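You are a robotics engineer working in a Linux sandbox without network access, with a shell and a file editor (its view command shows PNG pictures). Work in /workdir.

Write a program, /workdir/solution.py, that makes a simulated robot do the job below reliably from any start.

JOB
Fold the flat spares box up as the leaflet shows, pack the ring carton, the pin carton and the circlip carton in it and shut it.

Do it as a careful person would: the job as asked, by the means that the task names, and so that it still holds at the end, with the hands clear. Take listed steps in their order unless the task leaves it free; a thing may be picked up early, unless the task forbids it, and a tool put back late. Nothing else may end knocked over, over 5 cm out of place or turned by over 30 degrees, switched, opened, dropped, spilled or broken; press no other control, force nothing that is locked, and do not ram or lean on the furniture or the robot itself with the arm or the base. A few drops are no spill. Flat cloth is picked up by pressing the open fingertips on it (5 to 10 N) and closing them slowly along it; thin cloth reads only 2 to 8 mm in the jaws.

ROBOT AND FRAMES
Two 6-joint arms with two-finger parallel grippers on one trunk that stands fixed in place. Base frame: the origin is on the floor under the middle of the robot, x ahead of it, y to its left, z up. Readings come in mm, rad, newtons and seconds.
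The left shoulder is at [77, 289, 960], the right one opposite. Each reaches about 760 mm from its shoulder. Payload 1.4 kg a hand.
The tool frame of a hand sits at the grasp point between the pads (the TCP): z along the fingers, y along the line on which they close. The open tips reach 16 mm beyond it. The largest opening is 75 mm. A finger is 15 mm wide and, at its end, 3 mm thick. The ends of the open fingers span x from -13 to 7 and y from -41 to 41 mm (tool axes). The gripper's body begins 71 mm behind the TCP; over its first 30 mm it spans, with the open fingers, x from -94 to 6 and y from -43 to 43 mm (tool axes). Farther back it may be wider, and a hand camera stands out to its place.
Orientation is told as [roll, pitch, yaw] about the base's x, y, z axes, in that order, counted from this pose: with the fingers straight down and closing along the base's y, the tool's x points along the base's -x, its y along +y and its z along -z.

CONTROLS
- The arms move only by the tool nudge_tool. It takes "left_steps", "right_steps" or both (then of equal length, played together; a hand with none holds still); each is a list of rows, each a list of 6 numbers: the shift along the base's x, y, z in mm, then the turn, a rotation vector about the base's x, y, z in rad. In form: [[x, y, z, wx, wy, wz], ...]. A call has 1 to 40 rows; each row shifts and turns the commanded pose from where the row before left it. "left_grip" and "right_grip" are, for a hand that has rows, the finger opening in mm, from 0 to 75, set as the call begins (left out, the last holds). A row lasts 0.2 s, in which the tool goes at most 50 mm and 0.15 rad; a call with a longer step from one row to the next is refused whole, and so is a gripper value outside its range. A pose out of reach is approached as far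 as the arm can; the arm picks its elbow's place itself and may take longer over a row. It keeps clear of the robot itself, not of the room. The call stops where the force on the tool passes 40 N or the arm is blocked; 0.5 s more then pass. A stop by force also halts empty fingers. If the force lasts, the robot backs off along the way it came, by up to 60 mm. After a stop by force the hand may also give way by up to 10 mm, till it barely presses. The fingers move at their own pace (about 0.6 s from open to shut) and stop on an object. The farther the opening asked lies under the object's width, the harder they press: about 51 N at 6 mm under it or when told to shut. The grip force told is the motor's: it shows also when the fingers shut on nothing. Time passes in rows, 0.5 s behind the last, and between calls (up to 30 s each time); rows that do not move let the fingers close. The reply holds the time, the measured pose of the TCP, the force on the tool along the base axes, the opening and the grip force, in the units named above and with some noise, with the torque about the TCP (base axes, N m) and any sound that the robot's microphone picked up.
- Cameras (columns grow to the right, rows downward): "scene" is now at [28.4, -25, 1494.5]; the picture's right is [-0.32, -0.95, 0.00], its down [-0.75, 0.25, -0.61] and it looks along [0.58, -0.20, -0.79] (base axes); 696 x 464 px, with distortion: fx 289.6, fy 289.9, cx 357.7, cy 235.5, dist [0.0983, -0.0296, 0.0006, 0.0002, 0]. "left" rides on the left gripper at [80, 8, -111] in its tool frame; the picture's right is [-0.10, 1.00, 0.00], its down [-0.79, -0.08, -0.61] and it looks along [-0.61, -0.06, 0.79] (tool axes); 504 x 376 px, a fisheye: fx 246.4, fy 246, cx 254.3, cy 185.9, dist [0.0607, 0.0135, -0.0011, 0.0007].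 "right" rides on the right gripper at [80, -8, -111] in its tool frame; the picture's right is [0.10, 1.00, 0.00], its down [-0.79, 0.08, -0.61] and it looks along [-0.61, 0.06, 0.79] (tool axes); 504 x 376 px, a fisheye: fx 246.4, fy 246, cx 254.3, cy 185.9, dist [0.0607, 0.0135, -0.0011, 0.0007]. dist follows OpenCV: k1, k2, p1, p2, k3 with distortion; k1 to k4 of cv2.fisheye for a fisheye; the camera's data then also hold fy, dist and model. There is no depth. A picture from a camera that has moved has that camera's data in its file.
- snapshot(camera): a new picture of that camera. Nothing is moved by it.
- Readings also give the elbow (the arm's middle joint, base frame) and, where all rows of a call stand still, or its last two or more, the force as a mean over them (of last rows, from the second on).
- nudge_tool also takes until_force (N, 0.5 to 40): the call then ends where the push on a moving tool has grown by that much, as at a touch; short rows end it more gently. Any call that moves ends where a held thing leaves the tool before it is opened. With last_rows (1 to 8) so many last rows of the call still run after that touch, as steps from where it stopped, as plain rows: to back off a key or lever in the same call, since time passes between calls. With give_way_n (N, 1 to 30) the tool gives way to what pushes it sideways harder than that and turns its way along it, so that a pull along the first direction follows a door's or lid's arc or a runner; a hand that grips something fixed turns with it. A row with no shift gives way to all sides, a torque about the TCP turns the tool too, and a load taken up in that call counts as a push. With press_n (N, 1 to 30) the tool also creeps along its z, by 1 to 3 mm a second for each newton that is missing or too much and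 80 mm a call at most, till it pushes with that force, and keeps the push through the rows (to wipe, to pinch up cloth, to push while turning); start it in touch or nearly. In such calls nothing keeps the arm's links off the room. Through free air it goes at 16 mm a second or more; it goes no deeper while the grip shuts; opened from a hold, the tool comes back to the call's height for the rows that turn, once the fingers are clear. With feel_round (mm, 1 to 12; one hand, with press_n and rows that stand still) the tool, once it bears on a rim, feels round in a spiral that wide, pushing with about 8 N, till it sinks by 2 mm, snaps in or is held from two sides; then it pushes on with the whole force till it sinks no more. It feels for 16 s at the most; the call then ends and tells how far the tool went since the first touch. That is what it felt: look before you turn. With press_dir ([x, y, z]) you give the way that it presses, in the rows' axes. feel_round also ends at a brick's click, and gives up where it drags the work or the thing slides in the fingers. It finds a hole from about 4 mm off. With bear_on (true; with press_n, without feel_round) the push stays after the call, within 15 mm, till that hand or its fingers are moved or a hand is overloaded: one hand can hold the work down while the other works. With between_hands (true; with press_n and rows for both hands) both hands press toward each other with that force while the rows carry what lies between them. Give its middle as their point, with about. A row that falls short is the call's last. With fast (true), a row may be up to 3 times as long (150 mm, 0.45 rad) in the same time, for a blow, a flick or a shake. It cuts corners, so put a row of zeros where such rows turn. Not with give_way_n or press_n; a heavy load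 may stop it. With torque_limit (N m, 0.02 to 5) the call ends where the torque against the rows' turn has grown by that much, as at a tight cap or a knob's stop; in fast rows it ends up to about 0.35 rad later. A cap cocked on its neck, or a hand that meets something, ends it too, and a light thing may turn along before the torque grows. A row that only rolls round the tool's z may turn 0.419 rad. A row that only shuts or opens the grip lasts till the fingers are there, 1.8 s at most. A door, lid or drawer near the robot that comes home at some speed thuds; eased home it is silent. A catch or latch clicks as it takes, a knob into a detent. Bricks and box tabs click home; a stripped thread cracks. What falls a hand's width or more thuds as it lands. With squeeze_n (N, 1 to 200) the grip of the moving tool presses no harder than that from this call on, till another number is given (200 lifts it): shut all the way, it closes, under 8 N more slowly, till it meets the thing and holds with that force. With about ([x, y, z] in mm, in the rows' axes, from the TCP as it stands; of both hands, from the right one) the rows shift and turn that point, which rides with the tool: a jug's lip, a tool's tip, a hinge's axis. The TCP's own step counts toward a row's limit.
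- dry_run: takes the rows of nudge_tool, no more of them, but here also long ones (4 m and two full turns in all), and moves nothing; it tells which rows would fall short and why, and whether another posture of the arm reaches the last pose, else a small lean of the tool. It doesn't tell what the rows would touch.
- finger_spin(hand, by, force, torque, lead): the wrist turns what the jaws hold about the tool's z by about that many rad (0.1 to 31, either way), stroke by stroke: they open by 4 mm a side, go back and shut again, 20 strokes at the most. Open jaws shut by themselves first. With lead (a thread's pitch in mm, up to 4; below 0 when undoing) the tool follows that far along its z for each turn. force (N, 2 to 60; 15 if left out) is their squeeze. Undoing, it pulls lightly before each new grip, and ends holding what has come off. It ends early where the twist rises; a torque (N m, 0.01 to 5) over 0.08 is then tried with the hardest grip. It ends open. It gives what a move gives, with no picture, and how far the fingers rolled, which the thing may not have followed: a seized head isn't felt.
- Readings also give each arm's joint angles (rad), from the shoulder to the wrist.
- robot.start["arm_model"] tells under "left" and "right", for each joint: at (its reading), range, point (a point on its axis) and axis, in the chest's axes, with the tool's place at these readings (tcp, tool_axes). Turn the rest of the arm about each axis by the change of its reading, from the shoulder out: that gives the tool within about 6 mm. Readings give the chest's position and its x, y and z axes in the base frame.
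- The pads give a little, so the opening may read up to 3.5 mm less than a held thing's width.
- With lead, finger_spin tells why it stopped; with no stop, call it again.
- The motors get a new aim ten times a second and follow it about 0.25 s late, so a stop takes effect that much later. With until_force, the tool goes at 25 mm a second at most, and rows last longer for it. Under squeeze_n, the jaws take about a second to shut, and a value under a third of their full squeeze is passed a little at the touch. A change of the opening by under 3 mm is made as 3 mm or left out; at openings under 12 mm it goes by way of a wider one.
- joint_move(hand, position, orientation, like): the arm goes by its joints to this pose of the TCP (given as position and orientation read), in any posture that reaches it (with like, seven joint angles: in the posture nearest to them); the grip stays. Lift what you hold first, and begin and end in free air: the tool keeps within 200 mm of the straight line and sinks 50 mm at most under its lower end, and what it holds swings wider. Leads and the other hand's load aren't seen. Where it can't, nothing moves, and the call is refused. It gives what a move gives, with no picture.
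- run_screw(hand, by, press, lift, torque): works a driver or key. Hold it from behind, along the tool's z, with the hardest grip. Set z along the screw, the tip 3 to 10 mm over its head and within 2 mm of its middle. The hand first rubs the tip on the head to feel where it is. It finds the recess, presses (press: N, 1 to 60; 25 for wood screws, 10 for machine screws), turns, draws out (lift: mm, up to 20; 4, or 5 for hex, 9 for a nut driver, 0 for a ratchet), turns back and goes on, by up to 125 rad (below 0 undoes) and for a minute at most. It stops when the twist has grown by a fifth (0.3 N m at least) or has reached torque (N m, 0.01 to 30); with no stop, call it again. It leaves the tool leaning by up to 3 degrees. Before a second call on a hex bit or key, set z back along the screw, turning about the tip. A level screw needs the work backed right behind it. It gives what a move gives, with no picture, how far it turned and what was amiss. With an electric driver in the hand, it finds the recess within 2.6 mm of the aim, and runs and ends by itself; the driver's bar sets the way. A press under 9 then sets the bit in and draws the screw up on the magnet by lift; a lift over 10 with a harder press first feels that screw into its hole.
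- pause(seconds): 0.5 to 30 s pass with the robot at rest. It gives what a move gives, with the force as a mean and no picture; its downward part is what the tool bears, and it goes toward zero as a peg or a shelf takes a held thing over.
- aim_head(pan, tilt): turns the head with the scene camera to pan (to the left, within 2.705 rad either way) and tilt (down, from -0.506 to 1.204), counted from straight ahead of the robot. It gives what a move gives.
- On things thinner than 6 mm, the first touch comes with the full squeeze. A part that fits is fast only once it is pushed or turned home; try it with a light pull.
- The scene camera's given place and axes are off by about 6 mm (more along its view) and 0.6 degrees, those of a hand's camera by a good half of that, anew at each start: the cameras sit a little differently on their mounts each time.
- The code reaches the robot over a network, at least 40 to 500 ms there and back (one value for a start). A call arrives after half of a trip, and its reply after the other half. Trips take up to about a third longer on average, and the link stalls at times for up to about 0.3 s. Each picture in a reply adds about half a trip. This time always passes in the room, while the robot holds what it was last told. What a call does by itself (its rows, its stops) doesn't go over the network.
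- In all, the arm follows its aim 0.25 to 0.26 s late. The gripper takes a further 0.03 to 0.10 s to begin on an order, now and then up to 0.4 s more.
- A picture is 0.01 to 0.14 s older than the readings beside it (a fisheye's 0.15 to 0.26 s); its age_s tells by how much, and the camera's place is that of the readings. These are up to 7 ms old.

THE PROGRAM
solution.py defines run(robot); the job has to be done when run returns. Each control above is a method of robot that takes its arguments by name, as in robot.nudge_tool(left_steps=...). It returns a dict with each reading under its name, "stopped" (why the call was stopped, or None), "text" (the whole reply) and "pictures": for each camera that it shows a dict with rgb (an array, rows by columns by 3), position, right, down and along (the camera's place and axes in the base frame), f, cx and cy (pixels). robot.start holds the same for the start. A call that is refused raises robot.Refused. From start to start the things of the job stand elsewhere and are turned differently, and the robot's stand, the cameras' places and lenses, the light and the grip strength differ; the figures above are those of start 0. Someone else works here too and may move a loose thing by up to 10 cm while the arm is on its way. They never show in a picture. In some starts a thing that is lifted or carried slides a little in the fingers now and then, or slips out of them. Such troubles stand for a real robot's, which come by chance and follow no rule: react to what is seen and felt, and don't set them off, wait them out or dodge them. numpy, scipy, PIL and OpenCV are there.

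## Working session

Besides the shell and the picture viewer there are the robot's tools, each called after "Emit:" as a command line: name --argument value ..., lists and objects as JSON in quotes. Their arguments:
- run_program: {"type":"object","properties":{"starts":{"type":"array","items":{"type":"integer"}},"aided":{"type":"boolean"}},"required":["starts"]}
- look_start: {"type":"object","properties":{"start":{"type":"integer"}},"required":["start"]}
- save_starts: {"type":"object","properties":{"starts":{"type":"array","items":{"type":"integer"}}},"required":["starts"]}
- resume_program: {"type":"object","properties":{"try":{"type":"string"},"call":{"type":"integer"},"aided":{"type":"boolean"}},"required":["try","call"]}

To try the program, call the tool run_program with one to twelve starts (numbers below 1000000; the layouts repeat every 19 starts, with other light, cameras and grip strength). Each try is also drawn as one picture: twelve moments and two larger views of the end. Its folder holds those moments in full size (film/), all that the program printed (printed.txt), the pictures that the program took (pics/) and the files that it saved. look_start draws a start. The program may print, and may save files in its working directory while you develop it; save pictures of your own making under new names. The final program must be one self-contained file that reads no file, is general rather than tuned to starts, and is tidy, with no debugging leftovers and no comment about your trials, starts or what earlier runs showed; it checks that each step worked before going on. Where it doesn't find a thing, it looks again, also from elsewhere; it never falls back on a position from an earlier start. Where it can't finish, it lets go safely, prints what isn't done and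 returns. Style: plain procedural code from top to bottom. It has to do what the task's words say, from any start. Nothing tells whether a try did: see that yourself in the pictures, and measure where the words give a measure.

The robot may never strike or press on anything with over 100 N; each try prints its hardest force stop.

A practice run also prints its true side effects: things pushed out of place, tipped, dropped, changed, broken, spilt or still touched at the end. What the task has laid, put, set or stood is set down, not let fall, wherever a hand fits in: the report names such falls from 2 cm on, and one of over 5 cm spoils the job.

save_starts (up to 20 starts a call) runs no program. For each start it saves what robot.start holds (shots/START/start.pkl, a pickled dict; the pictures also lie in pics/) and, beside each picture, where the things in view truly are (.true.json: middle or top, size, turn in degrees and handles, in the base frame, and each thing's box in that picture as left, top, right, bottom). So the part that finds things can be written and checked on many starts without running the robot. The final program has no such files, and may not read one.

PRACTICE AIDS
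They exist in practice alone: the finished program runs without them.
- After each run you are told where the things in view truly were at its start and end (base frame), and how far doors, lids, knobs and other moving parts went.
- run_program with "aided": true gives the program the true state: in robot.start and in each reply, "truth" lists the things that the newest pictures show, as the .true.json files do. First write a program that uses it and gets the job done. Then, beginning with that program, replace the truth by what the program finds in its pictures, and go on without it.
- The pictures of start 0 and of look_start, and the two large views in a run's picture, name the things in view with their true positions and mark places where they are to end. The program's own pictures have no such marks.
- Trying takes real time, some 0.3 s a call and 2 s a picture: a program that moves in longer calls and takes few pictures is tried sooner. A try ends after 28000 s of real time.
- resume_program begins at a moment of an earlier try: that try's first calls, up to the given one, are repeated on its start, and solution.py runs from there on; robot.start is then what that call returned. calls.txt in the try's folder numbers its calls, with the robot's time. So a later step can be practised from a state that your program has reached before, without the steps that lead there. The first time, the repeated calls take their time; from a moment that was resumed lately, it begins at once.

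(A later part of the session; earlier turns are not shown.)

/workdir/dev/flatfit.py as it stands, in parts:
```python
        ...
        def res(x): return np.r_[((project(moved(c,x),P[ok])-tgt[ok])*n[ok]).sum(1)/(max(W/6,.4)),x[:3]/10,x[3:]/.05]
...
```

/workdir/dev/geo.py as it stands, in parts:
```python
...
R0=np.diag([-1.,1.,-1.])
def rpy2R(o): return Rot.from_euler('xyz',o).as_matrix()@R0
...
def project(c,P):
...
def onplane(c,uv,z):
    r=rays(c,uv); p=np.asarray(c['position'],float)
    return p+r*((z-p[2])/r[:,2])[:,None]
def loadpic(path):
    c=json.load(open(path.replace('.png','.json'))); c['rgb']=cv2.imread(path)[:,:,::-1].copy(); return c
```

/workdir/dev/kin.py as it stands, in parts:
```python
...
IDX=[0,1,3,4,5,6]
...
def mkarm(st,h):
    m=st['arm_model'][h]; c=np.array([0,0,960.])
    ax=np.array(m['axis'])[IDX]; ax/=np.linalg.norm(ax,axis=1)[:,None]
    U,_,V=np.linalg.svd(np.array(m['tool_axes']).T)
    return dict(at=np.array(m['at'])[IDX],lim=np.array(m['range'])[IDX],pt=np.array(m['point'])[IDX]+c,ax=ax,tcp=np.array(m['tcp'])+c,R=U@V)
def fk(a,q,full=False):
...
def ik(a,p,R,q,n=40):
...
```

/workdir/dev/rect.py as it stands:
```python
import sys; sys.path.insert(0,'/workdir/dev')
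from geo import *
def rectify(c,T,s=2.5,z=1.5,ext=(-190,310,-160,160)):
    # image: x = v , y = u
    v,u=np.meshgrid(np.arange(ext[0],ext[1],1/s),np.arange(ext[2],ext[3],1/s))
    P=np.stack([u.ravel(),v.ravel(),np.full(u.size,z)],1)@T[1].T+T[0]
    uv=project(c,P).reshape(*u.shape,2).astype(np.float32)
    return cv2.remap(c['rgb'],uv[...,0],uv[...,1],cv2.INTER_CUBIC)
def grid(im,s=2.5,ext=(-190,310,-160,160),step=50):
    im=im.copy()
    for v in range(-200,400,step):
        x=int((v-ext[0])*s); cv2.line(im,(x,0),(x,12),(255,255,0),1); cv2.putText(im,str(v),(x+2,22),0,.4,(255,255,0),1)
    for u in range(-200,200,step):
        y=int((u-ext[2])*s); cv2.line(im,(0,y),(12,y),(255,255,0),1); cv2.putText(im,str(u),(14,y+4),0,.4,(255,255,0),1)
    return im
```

```bash
cd /workdir/dev; cat > errfit.py <<'EOF'
from flatfit import *
import itertools
np.set_printoptions(precision=1,suppress=True,linewidth=170)
C=pickle.load(open('/tmp/cams.pkl','rb'))
st=pickle.load(open('../shots/4/start.pkl','rb'))
def grav(a,q):
    p,R,J,P,A=fk(a,q,True)
    M=[(1.3,(P[1]+P[2])/2,1),(.95,(P[2]+P[3])/2,2),(.45,(P[3]+P[4])/2,3),(.4,P[4]*.3+P[5]*.7,4),(.75,P[5]*.6+p*.4,5)]
    return np.array([sum(np.cross(c-P[j],[0,0,-9.81*m])@A[j] for m,c,k in M if k>=j) for j in range(6)])/1000
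def sk(v): return np.array([[0,-v[2],v[1]],[v[2],0,-v[0]],[-v[1],v[0],0]])
for h in ('left','right'):
    a=mkarm(st,h); D=[d for d in C if d[0]==h]
    rows=[]
    for _,r,c,x,cov,cmd in D:
        q=np.array(r[h+'_joint angles'])[IDX]
        p,R=np.array(r[h+'_position']),rpy2R(r[h+'_orientation'])
        q2=ik(a,p,R,q)[0]; qc=ik(a,*cmd,q)[0]
        p,R,J,P,A=fk(a,q2,True); cp=np.array(c['position'])
        Jc=np.vstack([np.cross(A,cp-P).T,A.T])*.001; RR=np.kron(np.eye(2),R)*[1,1,1,.001,.001,.001]
        g=grav(a,q2); Z=np.zeros((3,3))
        def rotat(pt,Rr=np.eye(3)): return np.vstack([-sk(cp-pt)@Rr,Rr])*.001
        dirs=np.array([(P[j+1]-P[j])/np.linalg.norm(P[j+1]-P[j]) for j in range(5)]).T
        F=dict(off=(Jc,40),cam=(RR,np.array([3,3,3,6,6,6])),g=(Jc*g,10),play=(Jc*np.sign(qc-q2),5),sg=(Jc*np.tanh(g/.05),5),gain=(Jc*(q2-a['at']),20),
          baset=(np.vstack([np.eye(3),Z]),3),baser=(rotat(P[0]),10),tcpR=(rotat(p,R),40),tcpW=(rotat(p),40),length=(np.vstack([dirs,0*dirs]),2),ecc=(np.hstack([Jc*np.sin(q2),Jc*np.cos(q2)]),20))
        rows.append((F,x,np.linalg.cholesky(np.linalg.inv(cov*.5+np.diag([.3,.3,.3,.001,.001,.001])**2)).T,x[:3]+np.cross(x[3:],p-cp),R,q2))
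    if h=='left':
        for r in rows: print(r[3],np.degrees(r[1][3:]),np.degrees(r[4].T@r[1][3:]),np.degrees(r[5]))
    def fit(ks):
        M=[np.hstack([r[0][k][0]*r[0][k][1] for k in ks]) for r in rows]
        A=np.vstack([r[2]@m for r,m in zip(rows,M)]); b=np.concatenate([r[2]@r[1] for r in rows])
        H=A.T@A+np.eye(A.shape[1]); th=np.linalg.solve(H,A.T@b); e=A@th-b
        return e@e+th@th+np.linalg.slogdet(H)[1],th,np.array([r[1]-m@th for r,m in zip(rows,M)]),e
    ks=['cam']
    for it in range(5):
        sc=sorted((fit(ks+[k])[0].round(),k) for k in rows[0][0] if k not in ks); ks.append(sc[0][1]); s,th,res,e=fit(ks)
        print(h,[(int(a),b) for a,b in sc[:4]],res.std(0)[:3],e.std().round(2))
    i=0
    for k in ks:
        n=rows[0][0][k][0].shape[1]; print('  ',k,th[i:i+n]*rows[0][0][k][1]); i+=n
    print(np.linalg.norm(e.reshape(-1,6),axis=1))
EOF
python3 errfit.py
```

```text
[-2.4 -5.7  5.6] [-2.6 -2.4 -1.6] [ 3.4 -1.9 -0.5] [ 13.5  10.  132.5  15.6 113.7  21.4]
[-0.2  1.1  5.5] [-3.3 -3.7 -0.1] [ 1.3 -4.5  1.6] [ 14.8  38.8  76.6  60.8  68.7 -12.3]
[-3.2 -3.7 10.4] [-1.8 -3.7 -2.2] [ 2.8 -3.4  1.5] [  8.1  -6.8 147.4   6.9  85.    9.3]
[-4.6 -4.5  8.9] [-3.8 -1.1 -1.4] [-1.7 -3.7  1.1] [ 39.6  -0.3 123.7  37.6  80.7 -63.4]
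[-6.8 -3.1 12. ] [-1.7 -3.2 -2.1] [-2.  -3.2  1.8] [ 12.2  11.2 122.5  14.4  81.1 -64.1]
[-8.7 -7.7  1.9] [-3.8 -0.3 -1.3] [-0.5 -4.   0.1] [ 47.4  25.4  97.1  47.  104.2 -47.1]
[-1.8 -2.3  6.4] [-3.9 -2.5 -1.3] [-1.1 -4.1  2.2] [ 24.1  -0.  130.9  40.9  69.7 -54.2]
[-5.2 -4.7  6.6] [-3.8 -1.8 -1.5] [ 0.2 -4.4  0.8] [ 34.4  17.8  99.4  45.2  90.6 -31.7]
[-5.3 -7.9  2.4] [-3.4 -1.5 -2.4] [ 1.3 -4.2  0.1] [ 31.2 -16.3 144.1  27.1 111.7 -24.8]
[-8.1 -9.  -4. ] [-4.3 -1.4 -0.5] [ 2.4 -3.8 -0.7] [ 50.5  27.9  85.5  67.8 107.3  10.2]
[-7.5 -7.7 -0.1] [-3.9 -1.7 -1.2] [ 3.5 -2.8  0.4] [ 45.9  30.2  84.6  63.1 100.7  30.4]
[-7.1 -8.4  4.2] [-3.1 -1.3 -1.9] [ 3.2 -2.2 -0.5] [ 36.  -12.2 136.7  29.2 117.7  17.4]
[-2.8 -2.   8.7] [-3.2 -3.2 -0.8] [-2.  -3.6  1.9] [ 17.9  31.1  86.2  53.8  68.3 -60.8]
[0.8 2.8 5.3] [-2.1 -4.6 -1.1] [ 4.3 -2.4  1.9] [-3.4 30.9 86.7 58.1 77.2 30. ]
[-2.4 -1.6  7.6] [-2.9 -3.3 -0.8] [ 2.6 -3.3  1.6] [25.  30.4 84.  45.5 72.5 18.1]
[-4.1  1.6  9.9] [-3.1 -2.9 -1.1] [ 2.2 -3.3  2. ] [ 21.4  26.9 106.2  25.1  63.8   1.1]
[-1.4 -7.5  3.3] [-3.8 -2.  -1.2] [ 3.4 -2.9  0.1] [ 27.6   4.6 129.3  36.6 100.7  13.8]
[-1.1  0.2  7.8] [-2.1 -4.3 -1.4] [ 4.  -2.6  1.6] [ 7.4 22.8 94.2 48.  81.9 33.8]
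[-4.2  1.9 12.6] [-2.8 -2.9 -1.2] [-0.6 -3.8  1.6] [ 21.2  29.3 100.5  22.3  69.  -39.3]
[ 0.  -0.1  5.4] [-4.7 -1.8 -1.9] [ 3.6 -3.7  1.6] [30.9 36.2 83.6 49.6 85.6  3.3]
[-0.1  0.5  7.1] [-2.  -3.9 -1.3] [ 2.9 -3.3  1.2] [  2.2   9.1 114.7  38.7  83.   12.2]
[-5.8 -6.2  8.7] [-3.3 -2.4 -1.1] [ 0.6 -4.   1.1] [ 38.1   4.1 132.9  17.3  80.2 -12.9]
left [(2214, 'ecc'), (2762, 'off'), (7271, 'tcpW'), (11361, 'sg')] [2.2 2.8 2.9] 3.91
left [(1193, 'baset'), (1281, 'length'), (1665, 'off'), (1968, 'gain')] [1.6 2.  2. ] 2.77
left [(798, 'play'), (1002, 'off'), (1067, 'sg'), (1106, 'g')] [1.6 1.8 1.8] 2.11
left [(654, 'off'), (725, 'gain'), (743, 'length'), (757, 'baser')] [1.7 1.7 1.6] 1.83
left [(607, 'length'), (618, 'baser'), (621, 'tcpW'), (645, 'g')] [1.7 1.7 1.6] 1.71
   cam [-1.2 -1.1 -4.8  5.6 -7.4  1. ]
   ecc [  6.6   5.9  -0.6  -2.4 -15.   -0.8   4.4 -10.5  -0.3  13.8   7.1  -0. ]
   baset [-8.5  1.8  0.2]
   play [-2.6 -1.  -0.2 -1.7 -2.5 -3.3]
   off [-20.2  -4.4   1.5 -56.3 -26.  -26. ]
   length [-1.7 -3.1 -4.1  1.3  0.8]
[2.2 2.4 3.7 3.  4.5 4.8 3.9 2.3 3.9 5.7 5.8 3.7 3.9 2.4 3.9 3.9 3.7 2.7 3.1 8.1 5.1 4.5]
right [(1392, 'ecc'), (1662, 'gain'), (1942, 'play'), (1997, 'baser')] [1.4 1.2 0.9] 3.09
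right [(795, 'play'), (1154, 'baser'), (1198, 'tcpW'), (1255, 'sg')] [1.1 0.9 0.8] 2.18
right [(612, 'baser'), (619, 'tcpW'), (769, 'gain'), (787, 'g')] [0.9 0.9 0.6] 1.8
right [(550, 'baset'), (565, 'tcpW'), (599, 'g'), (602, 'length')] [0.9 0.8 0.6] 1.64
right [(546, 'g'), (546, 'gain'), (548, 'off'), (549, 'length')] [0.9 0.9 0.5] 1.59
   cam [-0.4  5.4  1.7 -6.7  4.5  7.2]
   ecc [ -8.6 -10.2  -1.3 -12.7  -7.8  -0.3   2.7   3.4  -2.2   3.    0.2   4.1]
   play [-2.6 -1.8 -0.5 -1.1 -1.4 -4. ]
   baser [ -2.6 -16.6   8.4]
   baset [ 2.6 -0.9  0.2]
   g [ 0.   1.9  0.1 -2.4 16.6 -2.6]
[4.  6.5 3.3 3.2 4.9 3.6 3.9 4.2 3.3 3.7 3.8 2.8 3.8 5.5 4.1 3.6 4.1 4.8 2.3 2.9 3.1 1.5]
```

```bash
cd /workdir; cat > dev/exp2.py <<'EOF'
def run(robot):
    import pickle
    st=robot.start; log=[]
    arm={h:mkarm(st,h) for h in('left','right')}
    cmd={h:[np.array(st[h+'_position']),rpy2R(st[h+'_orientation'])] for h in('left','right')}
    def rec(r,tag): log.append(dict(tag=tag,cmd={h:(cmd[h][0].copy(),cmd[h][1].copy()) for h in cmd},r={k:v for k,v in r.items() if k!='pictures'},pics={c:dict(p) for c,p in r['pictures'].items()}))
    def go(h,p,R,grip=None,sp=35,still=2,tag='go'):
        p=np.array(p,float)
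        d=p-cmd[h][0]; w=Rot.from_matrix(R@cmd[h][1].T).as_rotvec()
        n=int(max(np.linalg.norm(d)/sp,np.linalg.norm(w)/(sp*.0035)))+1
        kw={h+'_steps':[list(d/n)+list(w/n)]*n+[[0]*6]*still}
        if grip is not None: kw[h+'_grip']=grip
        r=robot.nudge_tool(**kw); cmd[h]=[p,R]; rec(r,tag+h)
        if 'out of reach' in r['text'] or r['stopped']: print(r['text'][:200])
        return r
    Rz=lambda a: Rot.from_euler('z',a).as_matrix()
    go('left',[380,250,930],R0)
    RL=Rz(-1.57)@rpy2R([0,-1.0,0])
    go('left',[400,90,960],RL)
    q=ik(arm['right'],np.array([370,-60,880.]),Rz(.6)@R0,arm['right']['at'])[0]
    q[5]=0
    go('right',*fk(arm['right'],q))
    for g,seq in ((75,np.r_[np.arange(0,2.01,.5),np.arange(1.5,-2.01,-.5)][4:]),(0,np.arange(-2,2.01,.5))):
        for a in seq:
            qq=q.copy()
            p0,R0_=cmd['right']; q0=ik(arm['right'],p0,R0_,q)[0][5]
            rows=[]
            n=int(abs(a-q0)/.12)+1
            for s in np.linspace(q0,a,n+1)[1:]:
                qq[5]=s; p1,R1=fk(arm['right'],qq)
                rows.append(list(p1-p0)+list(Rot.from_matrix(R1@R0_.T).as_rotvec())); p0,R0_=p1,R1
            r=robot.nudge_tool(right_steps=rows+[[0]*6]*4,right_grip=g); cmd['right']=[p0,R0_]; rec(r,'turn')
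            rec(robot.snapshot(camera='left'),'snap')
    rec(robot.snapshot(camera='right'),'snapr')
    pickle.dump(log,open('log.pkl','wb'))
EOF
cat dev/geo.py dev/kin.py dev/exp2.py > solution.py
```

```text
(no output)
```

Emit:
run_program --starts '[0]'

```text
start 0: the program ran to its end; ended at 73 s after 40 calls; force stops 0; side effects: none; picture: runs/005_start0/film.png
truly, at the start (base frame, mm): flat spares box middle [484.0, 100.0, 741.0], turned -9.0 degrees; ring carton middle [482.0, -226.0, 749.0], turned -63.0 degrees; flat spares box inside top [484.0, 102.0, 743.0], turned -9.0 degrees; pin carton middle [589.0, -179.0, 750.0], turned -159.0 degrees; circlip carton middle [415.0, -128.0, 749.0], turned 177.0 degrees; flat spares box left side middle [365.0, 118.0, 741.0], turned to 0.0 degrees (shut 90.0, open 0.0); flat spares box left front ear middle [350.0, 22.0, 741.0], turned to -0.0 degrees (shut 90.0, open 0.0); flat spares box left back ear middle [379.0, 212.0, 741.0], turned to 0.0 degrees (shut 90.0, open 0.0); flat spares box inner wall middle [462.0, -48.0, 741.0], turned to -0.0 degrees (shut 90.0, open 0.0); flat spares box wall top middle [466.0, -21.0, 741.0], turned to -0.0 degrees (shut 90.0, open 0.0); flat spares box front wall middle [470.0, 6.0, 741.0], turned to -0.0 degrees (shut 90.0, open 0.0); flat spares box back wall middle [498.0, 195.0, 741.0], turned to -0.0 degrees (shut 90.0, open 0.0); flat spares box left lid wing middle [403.0, 304.0, 741.0], turned to 0.0 degrees (shut 90.0, open 0.0); flat spares box lid middle [511.0, 285.0, 741.0], turned to -0.0 degrees (shut 90.0, open 0.0); flat spares box right front ear middle [589.0, -14.0, 741.0], turned to -0.0 degrees (shut 90.0, open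 0.0); flat spares box right side middle [603.0, 82.0, 741.0], turned to 0.0 degrees (shut 90.0, open 0.0)
truly, at the end (base frame, mm): flat spares box middle [484.0, 100.0, 741.0], turned -9.0 degrees; ring carton middle [482.0, -226.0, 749.0], turned -63.0 degrees; flat spares box inside top [484.0, 102.0, 743.0], turned -9.0 degrees; pin carton middle [589.0, -179.0, 750.0], turned -159.0 degrees; circlip carton middle [415.0, -128.0, 749.0], turned 177.0 degrees; flat spares box left front ear middle [350.0, 22.0, 741.0], turned to -0.0 degrees (shut 90.0, open 0.0); flat spares box wall top middle [466.0, -21.0, 741.0], turned to -0.0 degrees (shut 90.0, open 0.0); flat spares box front wall middle [470.0, 6.0, 741.0], turned to -0.0 degrees (shut 90.0, open 0.0); flat spares box inner wall middle [462.0, -48.0, 741.0], turned to -0.0 degrees (shut 90.0, open 0.0); flat spares box left side middle [365.0, 118.0, 741.0], turned to 0.0 degrees (shut 90.0, open 0.0); flat spares box left back ear middle [379.0, 212.0, 741.0], turned to 0.0 degrees (shut 90.0, open 0.0); flat spares box back wall middle [498.0, 195.0, 741.0], turned to -0.0 degrees (shut 90.0, open 0.0); flat spares box right front ear middle [589.0, -14.0, 741.0], turned to -0.0 degrees (shut 90.0, open 0.0); flat spares box right side middle [603.0, 82.0, 741.0], turned to 0.0 degrees (shut 90.0, open 0.0); flat spares box left lid wing middle [403.0, 304.0, 741.0], turned to 0.0 degrees (shut 90.0, open 0.0); flat spares box lid middle [511.0, 285.0, 741.0], turned to -0.0 degrees (shut 90.0, open 0.0)
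truly, parts that move: flat spares box left side turns from 90 (shut) to 0 (open) degrees: 0 at the start, 0 to 0 on the way, 0 at the end; flat spares box left front ear turns from 90 (shut) to 0 (open) degrees: -0 at the start, -0 to -0 on the way, -0 at the end; flat spares box left back ear turns from 90 (shut) to 0 (open) degrees: 0 at the start, 0 to 0 on the way, 0 at the end; flat spares box inner wall turns from 90 (shut) to 0 (open) degrees: -0 at the start, -0 to -0 on the way, -0 at the end; flat spares box wall top turns from 90 (shut) to 0 (open) degrees: -0 at the start, -0 to -0 on the way, -0 at the end; flat spares box front wall turns from 90 (shut) to 0 (open) degrees: -0 at the start, -0 to -0 on the way, -0 at the end; flat spares box back wall turns from 90 (shut) to 0 (open) degrees: -0 at the start, -0 to -0 on the way, -0 at the end; flat spares box left lid wing turns from 90 (shut) to 0 (open) degrees: 0 at the start, 0 to 0 on the way, 0 at the end
```

```bash
cd /workdir; python3 -c "
import cv2,glob,numpy as np
fs=sorted(glob.glob('runs/005_start0/pics/*left.png'))[1:]
ims=[cv2.imread(f)[::-1,::-1][60:,110:390] for f in fs]
ims=[(255*(i/255.)**.6).astype(np.uint8) for i in ims]
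while len(ims)<18: ims.append(np.zeros_like(ims[0]))
cv2.imwrite('/tmp/m.png',np.vstack([np.hstack(ims[j:j+6]) for j in range(0,18,6)]))
"
```

```text
(no output)
```

View /tmp/m.png

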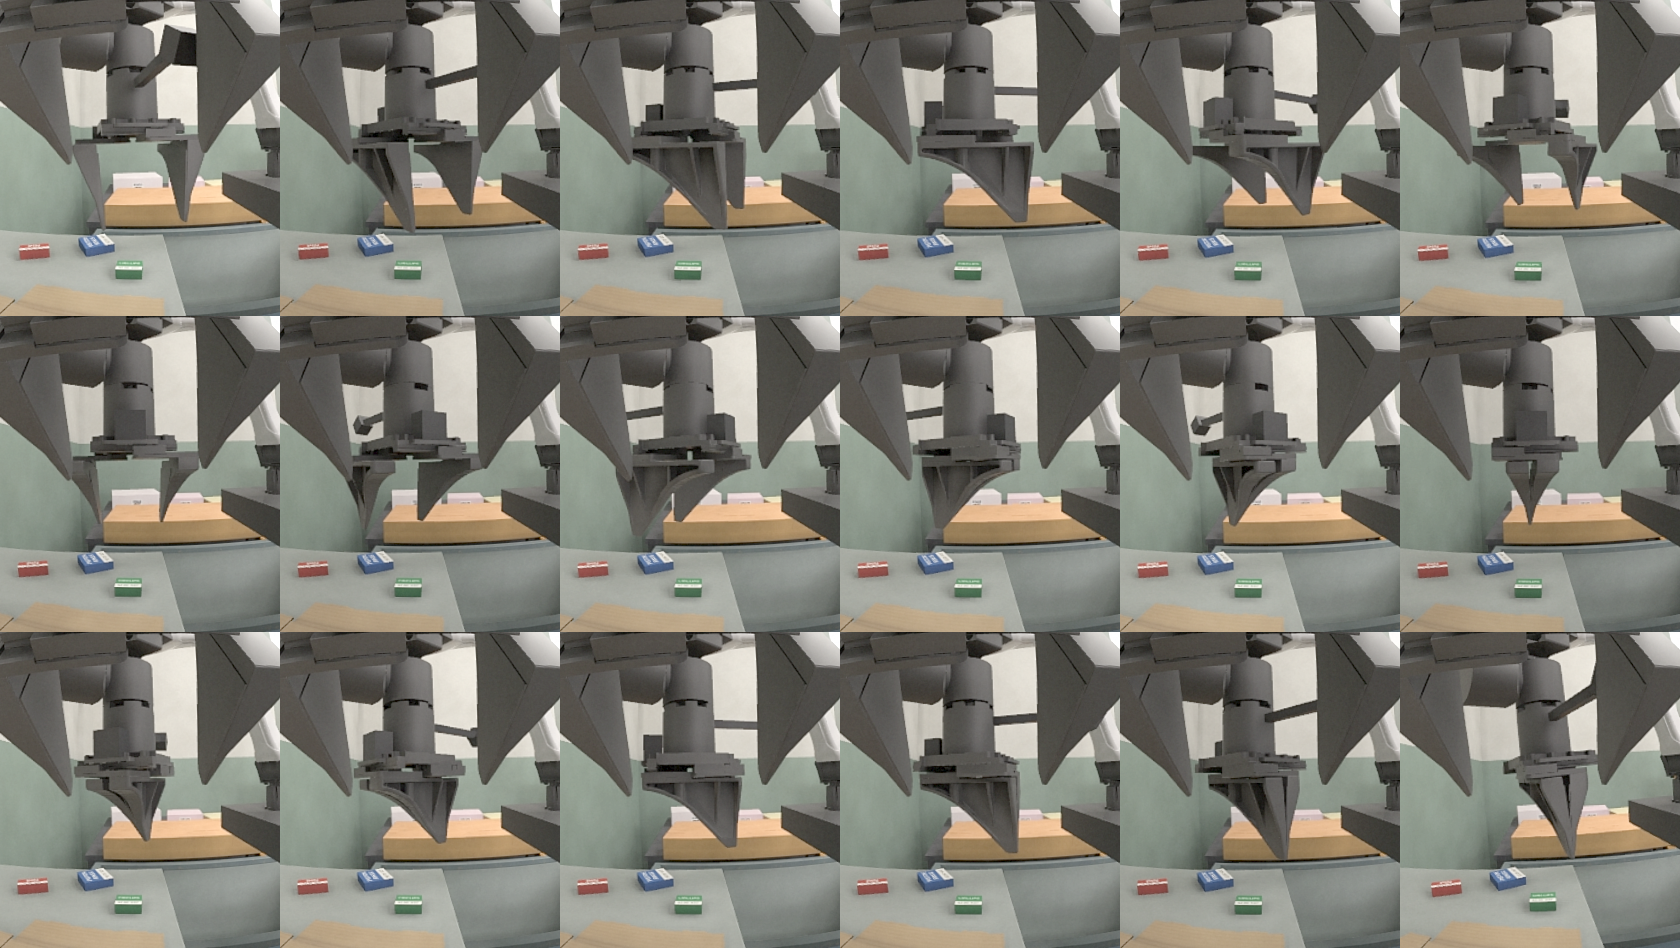

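```bash
cd /workdir; cat > /tmp/a.py <<'EOF'
import sys; sys.path.insert(0,'/workdir/dev')
from rect import *
L=pickle.load(open('runs/005_start0/log.pkl','rb'))
S=[(L[i-1]['r'],l['pics']['left']) for i,l in enumerate(L) if l['tag']=='snap']
out=[]
for k,ax,off in ((14,0,0),(11,1,-10),(6,1,-10)):
    r,c=S[k]; p=np.array(r['right_position']);R=rpy2R(r['right_orientation'])
    s=3.; a,z=np.meshgrid(np.arange(-110,110 if ax==0 else 60,1/s)+(0 if ax==0 else 25),np.arange(-200,40,1/s))
    P=np.zeros((a.size,3));P[:,ax]=a.ravel();P[:,2]=z.ravel();P[:,1-ax]=off
    uv=project(c,P@R.T+p).reshape(*a.shape,2).astype(np.float32)
    im=cv2.remap((255*(c['rgb']/255.)**.6).astype(np.uint8),uv[...,0],uv[...,1],cv2.INTER_CUBIC)
    for t in range(-200,120,20):
        x=int((t-a[0,0])*s);y=int((t+200)*s)
        im[:,x:x+1][::3]=(255,255,0) if x>=0 else im[:,x:x+1][::3]; im[y:y+1,::3]=(255,255,0)
        cv2.putText(im,str(t),(x+2,12),0,.4,(255,0,0));cv2.putText(im,str(t),(2,y-2),0,.4,(255,0,0))
    out.append(im); print(R.T@(c['position']-p))
cv2.imwrite('/tmp/m.png',np.hstack(out)[:,:,::-1])
EOF
python3 /tmp/a.py
```

```text
[-85.69633493 261.91649031 -67.91148859]
[-308.73757263  -23.31538379  -67.98752918]
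[-310.63800882  -16.98763151  -67.38024822]
```

View /tmp/m.png

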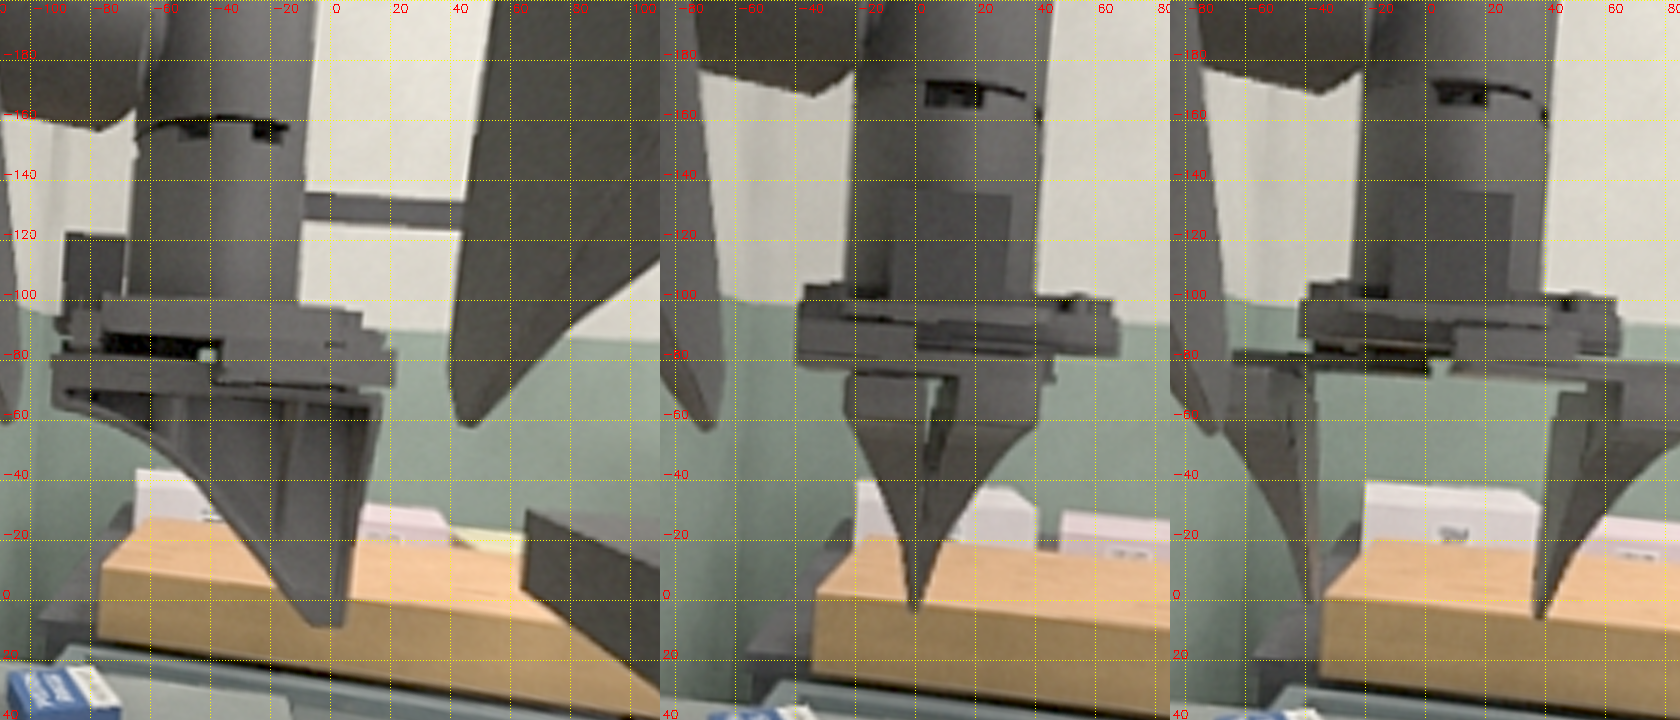

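```bash
cd /workdir/dev; cat > lagfit.py <<'EOF'
from geo import *; from kin import *
np.set_printoptions(precision=1,suppress=True,linewidth=170)
def grav(a,q):
    p,R,J,P,A=fk(a,q,True)
    M=[(1.3,(P[1]+P[2])/2,1),(.95,(P[2]+P[3])/2,2),(.45,(P[3]+P[4])/2,3),(.4,P[4]*.3+P[5]*.7,4),(.75,P[5]*.6+p*.4,5)]
    return np.array([sum(np.cross(c-P[j],[0,0,-9.81*m])@A[j] for m,c,k in M if k>=j) for j in range(6)])/1000
L=pickle.load(open('../runs/004_start4/log.pkl','rb')); st=L[0]['r']
for h in ('left','right'):
    a=mkarm(st,h); D=[]; qp=a['at']; cp=(np.array(st[h+'_position']),rpy2R(st[h+'_orientation']))
    for l in L:
        if l['tag'] in('go'+h,'small'+h):
            r=l['r']; q=ik(a,np.array(r[h+'_position']),rpy2R(r[h+'_orientation']),np.array(r[h+'_joint angles'])[IDX])[0]
            c=l['cmd'][h]; qc=ik(a,*c,q)[0]
            w=Rot.from_matrix(cp[1]@c[1].T).as_rotvec(); qb=ik(a,c[0]+.2*(cp[0]-c[0]),Rot.from_rotvec(.2*w).as_matrix()@c[1],qc)[0]
            D.append((qc-q,qc-qb,q-qp,grav(a,q),l['tag'][0]=='g')); qp=q; cp=c
    for j in range(6):
        S=[(d[0][j]*1000,np.sign(d[1][j]),d[3][j],abs(d[1][j])) for d in D if (abs(d[1][j])>.025 if d[4] else abs(d[2][j])>.007 and d[2][j]*d[1][j]>0)]
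        S=np.array(S); A=np.c_[S[:,1],np.ones(len(S)),S[:,2],S[:,1]*abs(S[:,2]),S[:,1]*np.minimum(S[:,3],.1)*10]
        th=np.linalg.solve(A.T@A+.05*np.eye(5),A.T@S[:,0]); print(h,j,len(S),th,(A@th-S[:,0]).std().round(1))
c=loadpic('../shots/4/pics/000_scene.png'); c2=loadpic('../shots/1/pics/000_scene.png')
for z in (860,880,893,900): print(z,onplane(c,[[115,312],[630,350]],z).ravel(),onplane(c2,[[143,341],[519,297],[584,412]],z).ravel())
EOF
python3 lagfit.py
```

```text
left 0 16 [ 7.2  0.1  0.   0.  -4.7] 3.1
left 1 23 [ 0.4  3.2 -0.5  2.2  5.9] 3.6
left 2 36 [ 12.1 -25.3   3.2   0.7   2.4] 4.8
left 3 46 [13.5  8.3 -9.6  1.6  3.3] 5.7
left 4 17 [13.5 -1.1 -6.8 -0.2 -1.2] 3.4
left 5 19 [ 9.2 -1.5 -0.4  3.5  4.8] 2.3
right 0 11 [ 4.9  2.3  0.   0.  -1.3] 2.8
right 1 19 [ 29.7 -14.6   1.3  -0.6  -1.6] 10.4
right 2 31 [ 7.4 -6.   0.9  2.1 -6.1] 8.2
right 3 47 [13.1 -4.5  2.9  2.9  0.8] 5.8
right 4 12 [  8.8   0.4 -11.8  -0.4   4.2] 2.8
right 5 19 [ 18.2  -0.7  -3.1 -15.7  -2.9] 4.8
860 [ 155.1  443.7  860.   163.1 -436.2  860. ] [ 218.   424.9  860.   159.5 -429.9  860.   -65.1 -434.3  860. ]
880 [ 150.7  429.6  880.   158.5 -422.   880. ] [ 211.8  411.   880.   155.2 -416.6  880.   -62.2 -420.8  880. ]
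893 [ 147.9  420.4  893.   155.5 -412.7  893. ] [ 207.8  401.9  893.   152.3 -407.9  893.   -60.4 -412.1  893. ]
900 [ 146.4  415.4  900.   153.8 -407.8  900. ] [ 205.6  397.   900.   150.8 -403.2  900.   -59.4 -407.3  900. ]
```

```bash
cd /workdir; cat > dev/exp3.py <<'EOF'
def run(robot):
    import pickle
    st=robot.start; log=[]
    arm={h:mkarm(st,h) for h in('left','right')}
    cmd={h:[np.array(st[h+'_position']),rpy2R(st[h+'_orientation'])] for h in('left','right')}
    qc={h:ik(arm[h],*cmd[h],arm[h]['at'])[0] for h in arm}
    def goq(Q,n,still,tag):
        kw={}
        for h in arm:
            rows=[]
            for s in np.linspace(0,1,n+1)[1:]:
                p,R=fk(arm[h],qc[h]+s*(Q[h]-qc[h])); rows.append(list(p-cmd[h][0])+list(Rot.from_matrix(R@cmd[h][1].T).as_rotvec())); cmd[h]=[p,R]
            qc[h]=Q[h].copy(); kw[h+'_steps']=rows+[[0]*6]*still
        r=robot.nudge_tool(**kw); log.append((tag,dict(qc),{k:v for k,v in r.items() if k!='pictures'}))
        if 'out of reach' in r['text'] or r['stopped']: print(r['text'][:200])
    for P,t in (([380,220,830],-.2),([560,200,830],-.6)):
        Q={h:ik(arm[h],np.array(P)*[1,1 if h=='left' else -1,1],rpy2R([0,t,0]),arm[h]['at'])[0] for h in arm}
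        goq(Q,14,1,'go')
        for step,n,cnt in ((.008,1,10),(-.008,1,12),(.04,2,3),(-.04,2,3),(.1,10,1),(-.1,10,1),(.1,2,1),(-.1,2,1)):
            for k in range(cnt):
                Q={h:Q[h]+step*np.array([1,-1,1,-1,1,1]) for h in arm}; goq(Q,n,0,f'{step} {n}')
            goq(Q,1,2,'wait')
    pickle.dump((st['arm_model'],log),open('log.pkl','wb'))
EOF
cat dev/geo.py dev/kin.py dev/exp3.py > solution.py
```

```text
(no output)
```

Emit:
run_program --starts '[7]' --aided true

```text
start 7: the program ran to its end; ended at 101 s after 82 calls; force stops 0; side effects: none; picture: runs/006_start7/film.png
truly, at the start (base frame, mm): flat spares box middle [509.0, 208.0, 741.0], turned 13.0 degrees; ring carton middle [574.0, -42.0, 749.0], turned 146.0 degrees; flat spares box inside top [509.0, 209.0, 743.0], turned 13.0 degrees; pin carton middle [499.0, -83.0, 750.0], turned 90.0 degrees; circlip carton middle [517.0, -164.0, 749.0], turned 143.0 degrees; flat spares box left side middle [392.0, 181.0, 741.0], turned to 0.0 degrees (shut 90.0, open 0.0); flat spares box left front ear middle [414.0, 86.0, 741.0], turned to -0.0 degrees (shut 90.0, open 0.0); flat spares box left back ear middle [371.0, 274.0, 741.0], turned to 0.0 degrees (shut 90.0, open 0.0); flat spares box front wall middle [531.0, 114.0, 741.0], turned to -0.0 degrees (shut 90.0, open 0.0); flat spares box back wall middle [488.0, 301.0, 741.0], turned to -0.0 degrees (shut 90.0, open 0.0); flat spares box wall top middle [537.0, 88.0, 741.0], turned to -0.0 degrees (shut 90.0, open 0.0); flat spares box left lid wing middle [360.0, 368.0, 741.0], turned to 0.0 degrees (shut 90.0, open 0.0); flat spares box inner wall middle [543.0, 62.0, 741.0], turned to 0.0 degrees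 (shut 90.0, open 0.0); flat spares box lid middle [468.0, 389.0, 741.0], turned to 0.0 degrees (shut 90.0, open 0.0); flat spares box right side middle [627.0, 235.0, 741.0], turned to 0.0 degrees (shut 90.0, open 0.0); flat spares box right front ear middle [649.0, 140.0, 741.0], turned to -0.0 degrees (shut 90.0, open 0.0)
truly, at the end (base frame, mm): flat spares box middle [509.0, 208.0, 741.0], turned 13.0 degrees; ring carton middle [574.0, -42.0, 749.0], turned 146.0 degrees; flat spares box inside top [509.0, 209.0, 743.0], turned 13.0 degrees; pin carton middle [499.0, -83.0, 750.0], turned 90.0 degrees; circlip carton middle [517.0, -164.0, 749.0], turned 143.0 degrees; flat spares box right side middle [627.0, 235.0, 741.0], turned to 0.0 degrees (shut 90.0, open 0.0); flat spares box front wall middle [531.0, 114.0, 741.0], turned to -0.0 degrees (shut 90.0, open 0.0); flat spares box right front ear middle [649.0, 140.0, 741.0], turned to -0.0 degrees (shut 90.0, open 0.0); flat spares box wall top middle [537.0, 88.0, 741.0], turned to -0.0 degrees (shut 90.0, open 0.0); flat spares box back wall middle [488.0, 301.0, 741.0], turned to -0.0 degrees (shut 90.0, open 0.0); flat spares box right back ear middle [605.0, 328.0, 741.0], turned to 0.0 degrees (shut 90.0, open 0.0); flat spares box inner wall middle [543.0, 62.0, 741.0], turned to 0.0 degrees (shut 90.0, open 0.0); flat spares box left side middle [392.0, 181.0, 741.0], turned to 0.0 degrees (shut 90.0, open 0.0); flat spares box left front ear middle [414.0, 86.0, 741.0], turned to -0.0 degrees (shut 90.0, open 0.0); flat spares box left back ear middle [371.0, 274.0, 741.0], turned to 0.0 degrees (shut 90.0, open 0.0); flat spares box lid middle [468.0, 389.0, 741.0], turned to 0.0 degrees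 (shut 90.0, open 0.0)
truly, parts that move: flat spares box left side turns from 90 (shut) to 0 (open) degrees: 0 at the start, 0 to 0 on the way, 0 at the end; flat spares box left front ear turns from 90 (shut) to 0 (open) degrees: -0 at the start, -0 to -0 on the way, -0 at the end; flat spares box left back ear turns from 90 (shut) to 0 (open) degrees: 0 at the start, 0 to 0 on the way, 0 at the end; flat spares box front wall turns from 90 (shut) to 0 (open) degrees: -0 at the start, -0 to -0 on the way, -0 at the end; flat spares box back wall turns from 90 (shut) to 0 (open) degrees: -0 at the start, -0 to -0 on the way, -0 at the end; flat spares box wall top turns from 90 (shut) to 0 (open) degrees: -0 at the start, -0 to -0 on the way, -0 at the end; flat spares box left lid wing turns from 90 (shut) to 0 (open) degrees: 0 at the start, 0 to 0 on the way, 0 at the end; flat spares box inner wall turns from 90 (shut) to 0 (open) degrees: 0 at the start, 0 to 0 on the way, 0 at the end
```

```bash
cd /workdir/dev; cat > /tmp/a.py <<'EOF'
import sys; sys.path.insert(0,'/workdir/dev')
from geo import *; from kin import *
import glob
M,L=pickle.load(open(sorted(glob.glob('../runs/*/log.pkl'))[-1],'rb'))
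A={h:mkarm({'arm_model':M},h) for h in ('left','right')}
for tag,qc,r in L[:44]+L[44::3]:
    s=''
    for h in A:
        q=ik(A[h],np.array(r[h+'_position']),rpy2R(r[h+'_orientation']),np.array(r[h+'_joint angles'])[IDX])[0]
        s+=' |'+''.join('%4d'%round(v) for v in (qc[h]-q)*1000)
    print('%-9s'%tag,s)
EOF
python3 /tmp/a.py
```

```text
go         |  -5 -14   4 -17  11 -11 |  -3 -33  22 -21   9   4
0.008 1    |   2 -22  13 -21  14  -3 |   5 -32  19 -15  14   4
0.008 1    |   8 -17   9 -16  18   5 |   4 -29  20 -18  13   7
0.008 1    |  11 -17  11 -16  18  14 |   9 -27  17 -16  18   7
0.008 1    |  10 -20  12 -16  16  13 |   8 -24  19 -20  16  12
0.008 1    |   7 -20  12 -16  13  13 |   8 -20  13 -18  17   9
0.008 1    |   8 -22  11 -13  12  13 |   8 -27  21 -23  14   8
0.008 1    |   9 -26  18 -17  16  14 |  12 -24  17 -19  19  14
0.008 1    |   8 -20   9 -12  14  15 |   6 -22  12 -15  14  11
0.008 1    |   5 -23   9 -10  13  15 |   6 -23  13 -14  15  11
0.008 1    |  11 -20  11 -13  17  18 |  11 -22  15 -19  18  11
wait       |   9 -18  10 -10  15  15 |   9 -19  12 -15  16   8
-0.008 1   |   2 -10   2  -2   7   8 |   1 -12   5  -8   6  -1
-0.008 1   |  -3  -3  -4   5  -1   0 |  -4  -3  -4   1   0  -9
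-0.008 1   |  -4   5 -12  12  -6  -7 |  -8   3  -9   6  -7 -14
-0.008 1   | -10  13 -18  18 -14 -15 |  -9  12 -18  15 -15 -11
-0.008 1   |  -5  16 -19  19  -9 -14 |  -3  19 -20  15 -11 -10
-0.008 1   |  -9  17 -19  17 -16 -17 |  -7  19 -17  13 -13 -12
-0.008 1   |  -7  14 -15  15 -12 -14 |  -5  20 -18  11 -11  -6
-0.008 1   |  -4  17 -18  17 -10 -15 |  -6  17 -15  11 -12 -11
-0.008 1   |  -5  17 -21  21 -14 -16 |  -7  15 -12  10 -13  -9
-0.008 1   |  -6  13 -17  19 -12 -15 |  -4  18 -16  13 -11 -12
-0.008 1   |  -6  16 -21  20 -13 -14 |  -6  18 -12   7 -11  -8
-0.008 1   |  -7  18 -20  19 -14 -14 |  -3  13 -13  12  -8 -11
wait       |  -2  16 -18  16  -5 -10 |  -5  12 -12  11 -10  -8
0.04 2     |   6 -23  22 -20  18  16 |   9 -26  16 -21  20  12
0.04 2     |   9 -21  12 -16  18  17 |   5 -23  17 -25  18  13
0.04 2     |  10 -21  16 -19  21  14 |   5 -24  18 -19  13   9
wait       |   8 -19  12 -15  13  12 |   5 -21  12 -12  10   3
-0.04 2    |  -7  20 -26  19 -13 -18 |  -9  18 -22  18 -19 -16
-0.04 2    |  -5  23 -24  16 -13 -14 |  -5  16 -21  20 -15 -14
-0.04 2    |  -6  20 -18  17 -17 -16 | -10  15 -19  25 -21 -15
wait       |  -6  19 -16  11 -12  -9 |  -9  15 -19  19 -15 -11
0.1 10     |  10 -19  10 -16  17  14 |  10 -21  12 -15  19  16
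wait       |   8 -19  12 -15  15  10 |   9 -19   9  -9  14  11
-0.1 10    |  -7  21 -24  20 -16 -17 |  -5  19 -17  16 -13 -12
wait       |  -6  20 -23  17 -13 -16 |  -5  19 -16  14 -10  -9
0.1 2      |   6 -20   8 -22  30  24 |  11 -20  16 -31  32  24
wait       |   4 -19   8  -6  15  10 |   9 -18  17 -20  18   8
-0.1 2     |  -4  21 -28  24 -16 -15 |  -3  18 -16  15 -15 -12
wait       |  -3  18 -20  13 -12 -11 |  -3  15  -9   5 -13  -7
go         |  -3  18 -16 -19  15  -9 |  -3  18 -14 -21  11  -8
0.008 1    |   3   9  -6 -14  15  -1 |   2  11  -8 -18  15   0
0.008 1    |   8   2   0 -14  14   7 |   8   3   1 -15  14   8
0.008 1    |   8  -5   6 -19  15  14 |   5  -3   6 -20  12   9
0.008 1    |   6 -28  11 -17  12  14 |   3 -25  10 -18   9   8
0.008 1    |   5 -29  13 -20  11  12 |   6 -30  15 -22  15  10
-0.008 1   |   2 -18   6  -8   9   8 |  -1 -20   2  -6   3   3
-0.008 1   |  -9   5 -17  15 -15 -16 |  -8   4 -22  18 -15 -10
-0.008 1   |  -5  24 -22  19  -9 -14 | -11  23 -15  13 -15 -13
-0.008 1   |  -5  23 -24  19 -11 -18 | -10  22 -19  18 -16 -14
wait       |  -4  18 -20  21  -9  -8 |  -8  21 -15  13 -16 -12
0.04 2     |   5 -26  14 -23  20  18 |   7 -27  19 -26  25  15
-0.04 2    |  -7  20 -27  31 -19 -21 |  -8  24 -25  27 -18 -16
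0.1 10     |   6 -26  19 -25  17  12 |   9 -28  18 -24  20  14
wait       |  -5  23 -24  20 -12 -14 |  -4  21 -15  11  -9  -6
-0.1 2     |  -3  28 -29  36 -25 -29 |   0  25 -16  22 -23 -19
```

```bash
cd /workdir/dev; cat > sil.py <<'EOF'
from geo import *
np.set_printoptions(precision=1,suppress=True,linewidth=190)
out={};M={'left':[],'right':[]}
ZS=np.array([15,13,10,5,0,-8,-16,-24,-32,-40.])
for h in ('left','right'):
  res=[]
  for s in range(19):
    st=pickle.load(open(f'../shots/{s}/start.pkl','rb')); c=dict(st['pictures'][h])
    p=np.array(st[h+'_position']);R=rpy2R(st[h+'_orientation'])
    c['position']=R.T@(c['position']-p)
    for k in('right','down','along'): c[k]=R.T@c[k]
    M[h].append(np.r_[c['position'],c['along']*100,c['f'],c['cx'],c['cy'],st[h+'_grip_width']])
    g=cv2.GaussianBlur(c['rgb'].astype(np.float32).mean(2),(0,0),.6)
    row=[]
    for sg in (1,-1):
        def edge(P):  # P runs from inside the finger to outside
            uv=project(c,P).astype(np.float32); v=cv2.remap(g,uv[None,:,0],uv[None,:,1],cv2.INTER_LINEAR)[0]
            d=np.gradient(v); k=np.argmax(d); w=np.clip(d-.6*d[k],0,None)*(abs(np.arange(len(d))-k)<12)
            return (w@P)/w.sum() if v[min(k+15,len(v)-1)]>v[max(k-15,0)]+35 else np.full(3,np.nan)
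        t=np.linspace(0,1,120)[:,None]
        # rays through the inner face's sloping edge and the outer front edge
        inner=[]
        for z in ZS[2:]:
            x0=-5-(16-z)*.83
            P=np.array([x0,sg*37.5,z])+(t*2-1)*np.array([0,-sg*9,0]); inner.append(sg*edge(P)[1])
        outer=[]
        for z in ZS[2:]:
            x0=6+(16-z)*.08
            P=np.array([x0,sg*(37.5+2+(16-z)*.22),z])+(t*2-1)*np.array([0,sg*9,0]); outer.append(sg*edge(P)[1])
        tip=[]
        for y in np.arange(31,47,.5):
            P=np.array([6,sg*y,14])+(t*2-1)*np.array([0,0,14]); tip.append(edge(P)[2])
        tip=np.array(tip); k=np.nanargmax(tip) if np.isfinite(tip).any() else 0
        row.append(np.r_[inner,outer,tip[k],31+k*.5])
    res.append(row)
  res=np.array(res); out[h]=res
  print(h,np.mean(M[h],0),np.std(M[h],0)); print(np.nanmean(res,0)); print(np.nanstd(res,0)); print(np.isfinite(res).sum(0))
ims=[]
for s in (0,3,4,8):
    for h in ('left','right'): ims.append(cv2.resize(cv2.imread(f'../shots/{s}/pics/000_{h}.png')[130:270,130:380],None,fx=1.5,fy=1.5,interpolation=cv2.INTER_CUBIC))
cv2.imwrite('/tmp/m.png',np.vstack([np.hstack(ims[:4]),np.hstack(ims[4:])]))
EOF
python3 -W ignore sil.py
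```

```text
left [  80.3    7.9 -110.5  -60.9   -6.    79.1  246.4  254.3  185.9   74.9] [0.3 0.4 0.2 0.1 0.1 0.1 0.  0.  0.  0. ]
[[37.6 37.6 37.6 37.8 38.  38.9 39.3  nan 41.7 42.1 43.  43.6 45.5 47.7 50.6 53.5 17.  40.1]
 [38.6 38.4 38.5 38.8 39.  38.3 38.1 37.8 42.5 42.3 42.8 44.1 45.4 47.5 49.7 52.1 16.9 41.2]]
[[2.4 2.4 2.4 2.8 2.7 2.5 2.1 nan 3.1 3.1 3.4 3.1 3.5 3.5 3.6 3.2 4.1 2.7]
 [2.5 2.5 2.5 2.5 2.5 2.8 2.7 3.6 1.6 2.3 2.3 2.9 3.5 3.2 2.8 2.7 4.1 2.2]]
[[19 19 19 19 19 19  8  0 18 19 19 19 18 19 19 18 19 19]
 [19 19 19 19 19 18 15 16 16 18 18 18 18 18 16 18 19 19]]
right [  80.5   -8.  -109.7  -60.9    5.9   79.1  246.4  254.3  185.9   74.9] [0.8 0.8 0.3 0.1 0.1 0.1 0.  0.  0.  0. ]
[[36.2 36.3 36.3 36.6 37.1 37.3 37.5 38.1 40.6 40.5 41.6 43.1 44.  45.7 49.9 51.5 17.1 37.2]
 [35.  36.4 37.2 37.1 38.1 39.2 40.6  nan 41.4 41.7 42.2 43.3 47.4 50.  52.8 53.4 21.6 36.3]]
[[1.7 1.7 1.7 1.8 1.8 2.1 2.3 2.1 3.  3.3 4.  4.3 3.7 3.9 4.9 4.2 5.2 3.8]
 [3.6 3.3 2.3 2.4 3.8 3.  3.  nan 1.2 2.4 2.5 2.5 4.2 4.1 4.2 4.  4.8 5.3]]
[[15 15 15 15 16 18 15 14 13 15 16 17 16 17 17 19 15 19]
 [12 10  9  9 10 12  5  0  2  4  4  2  3  3  3  6 12 19]]
```

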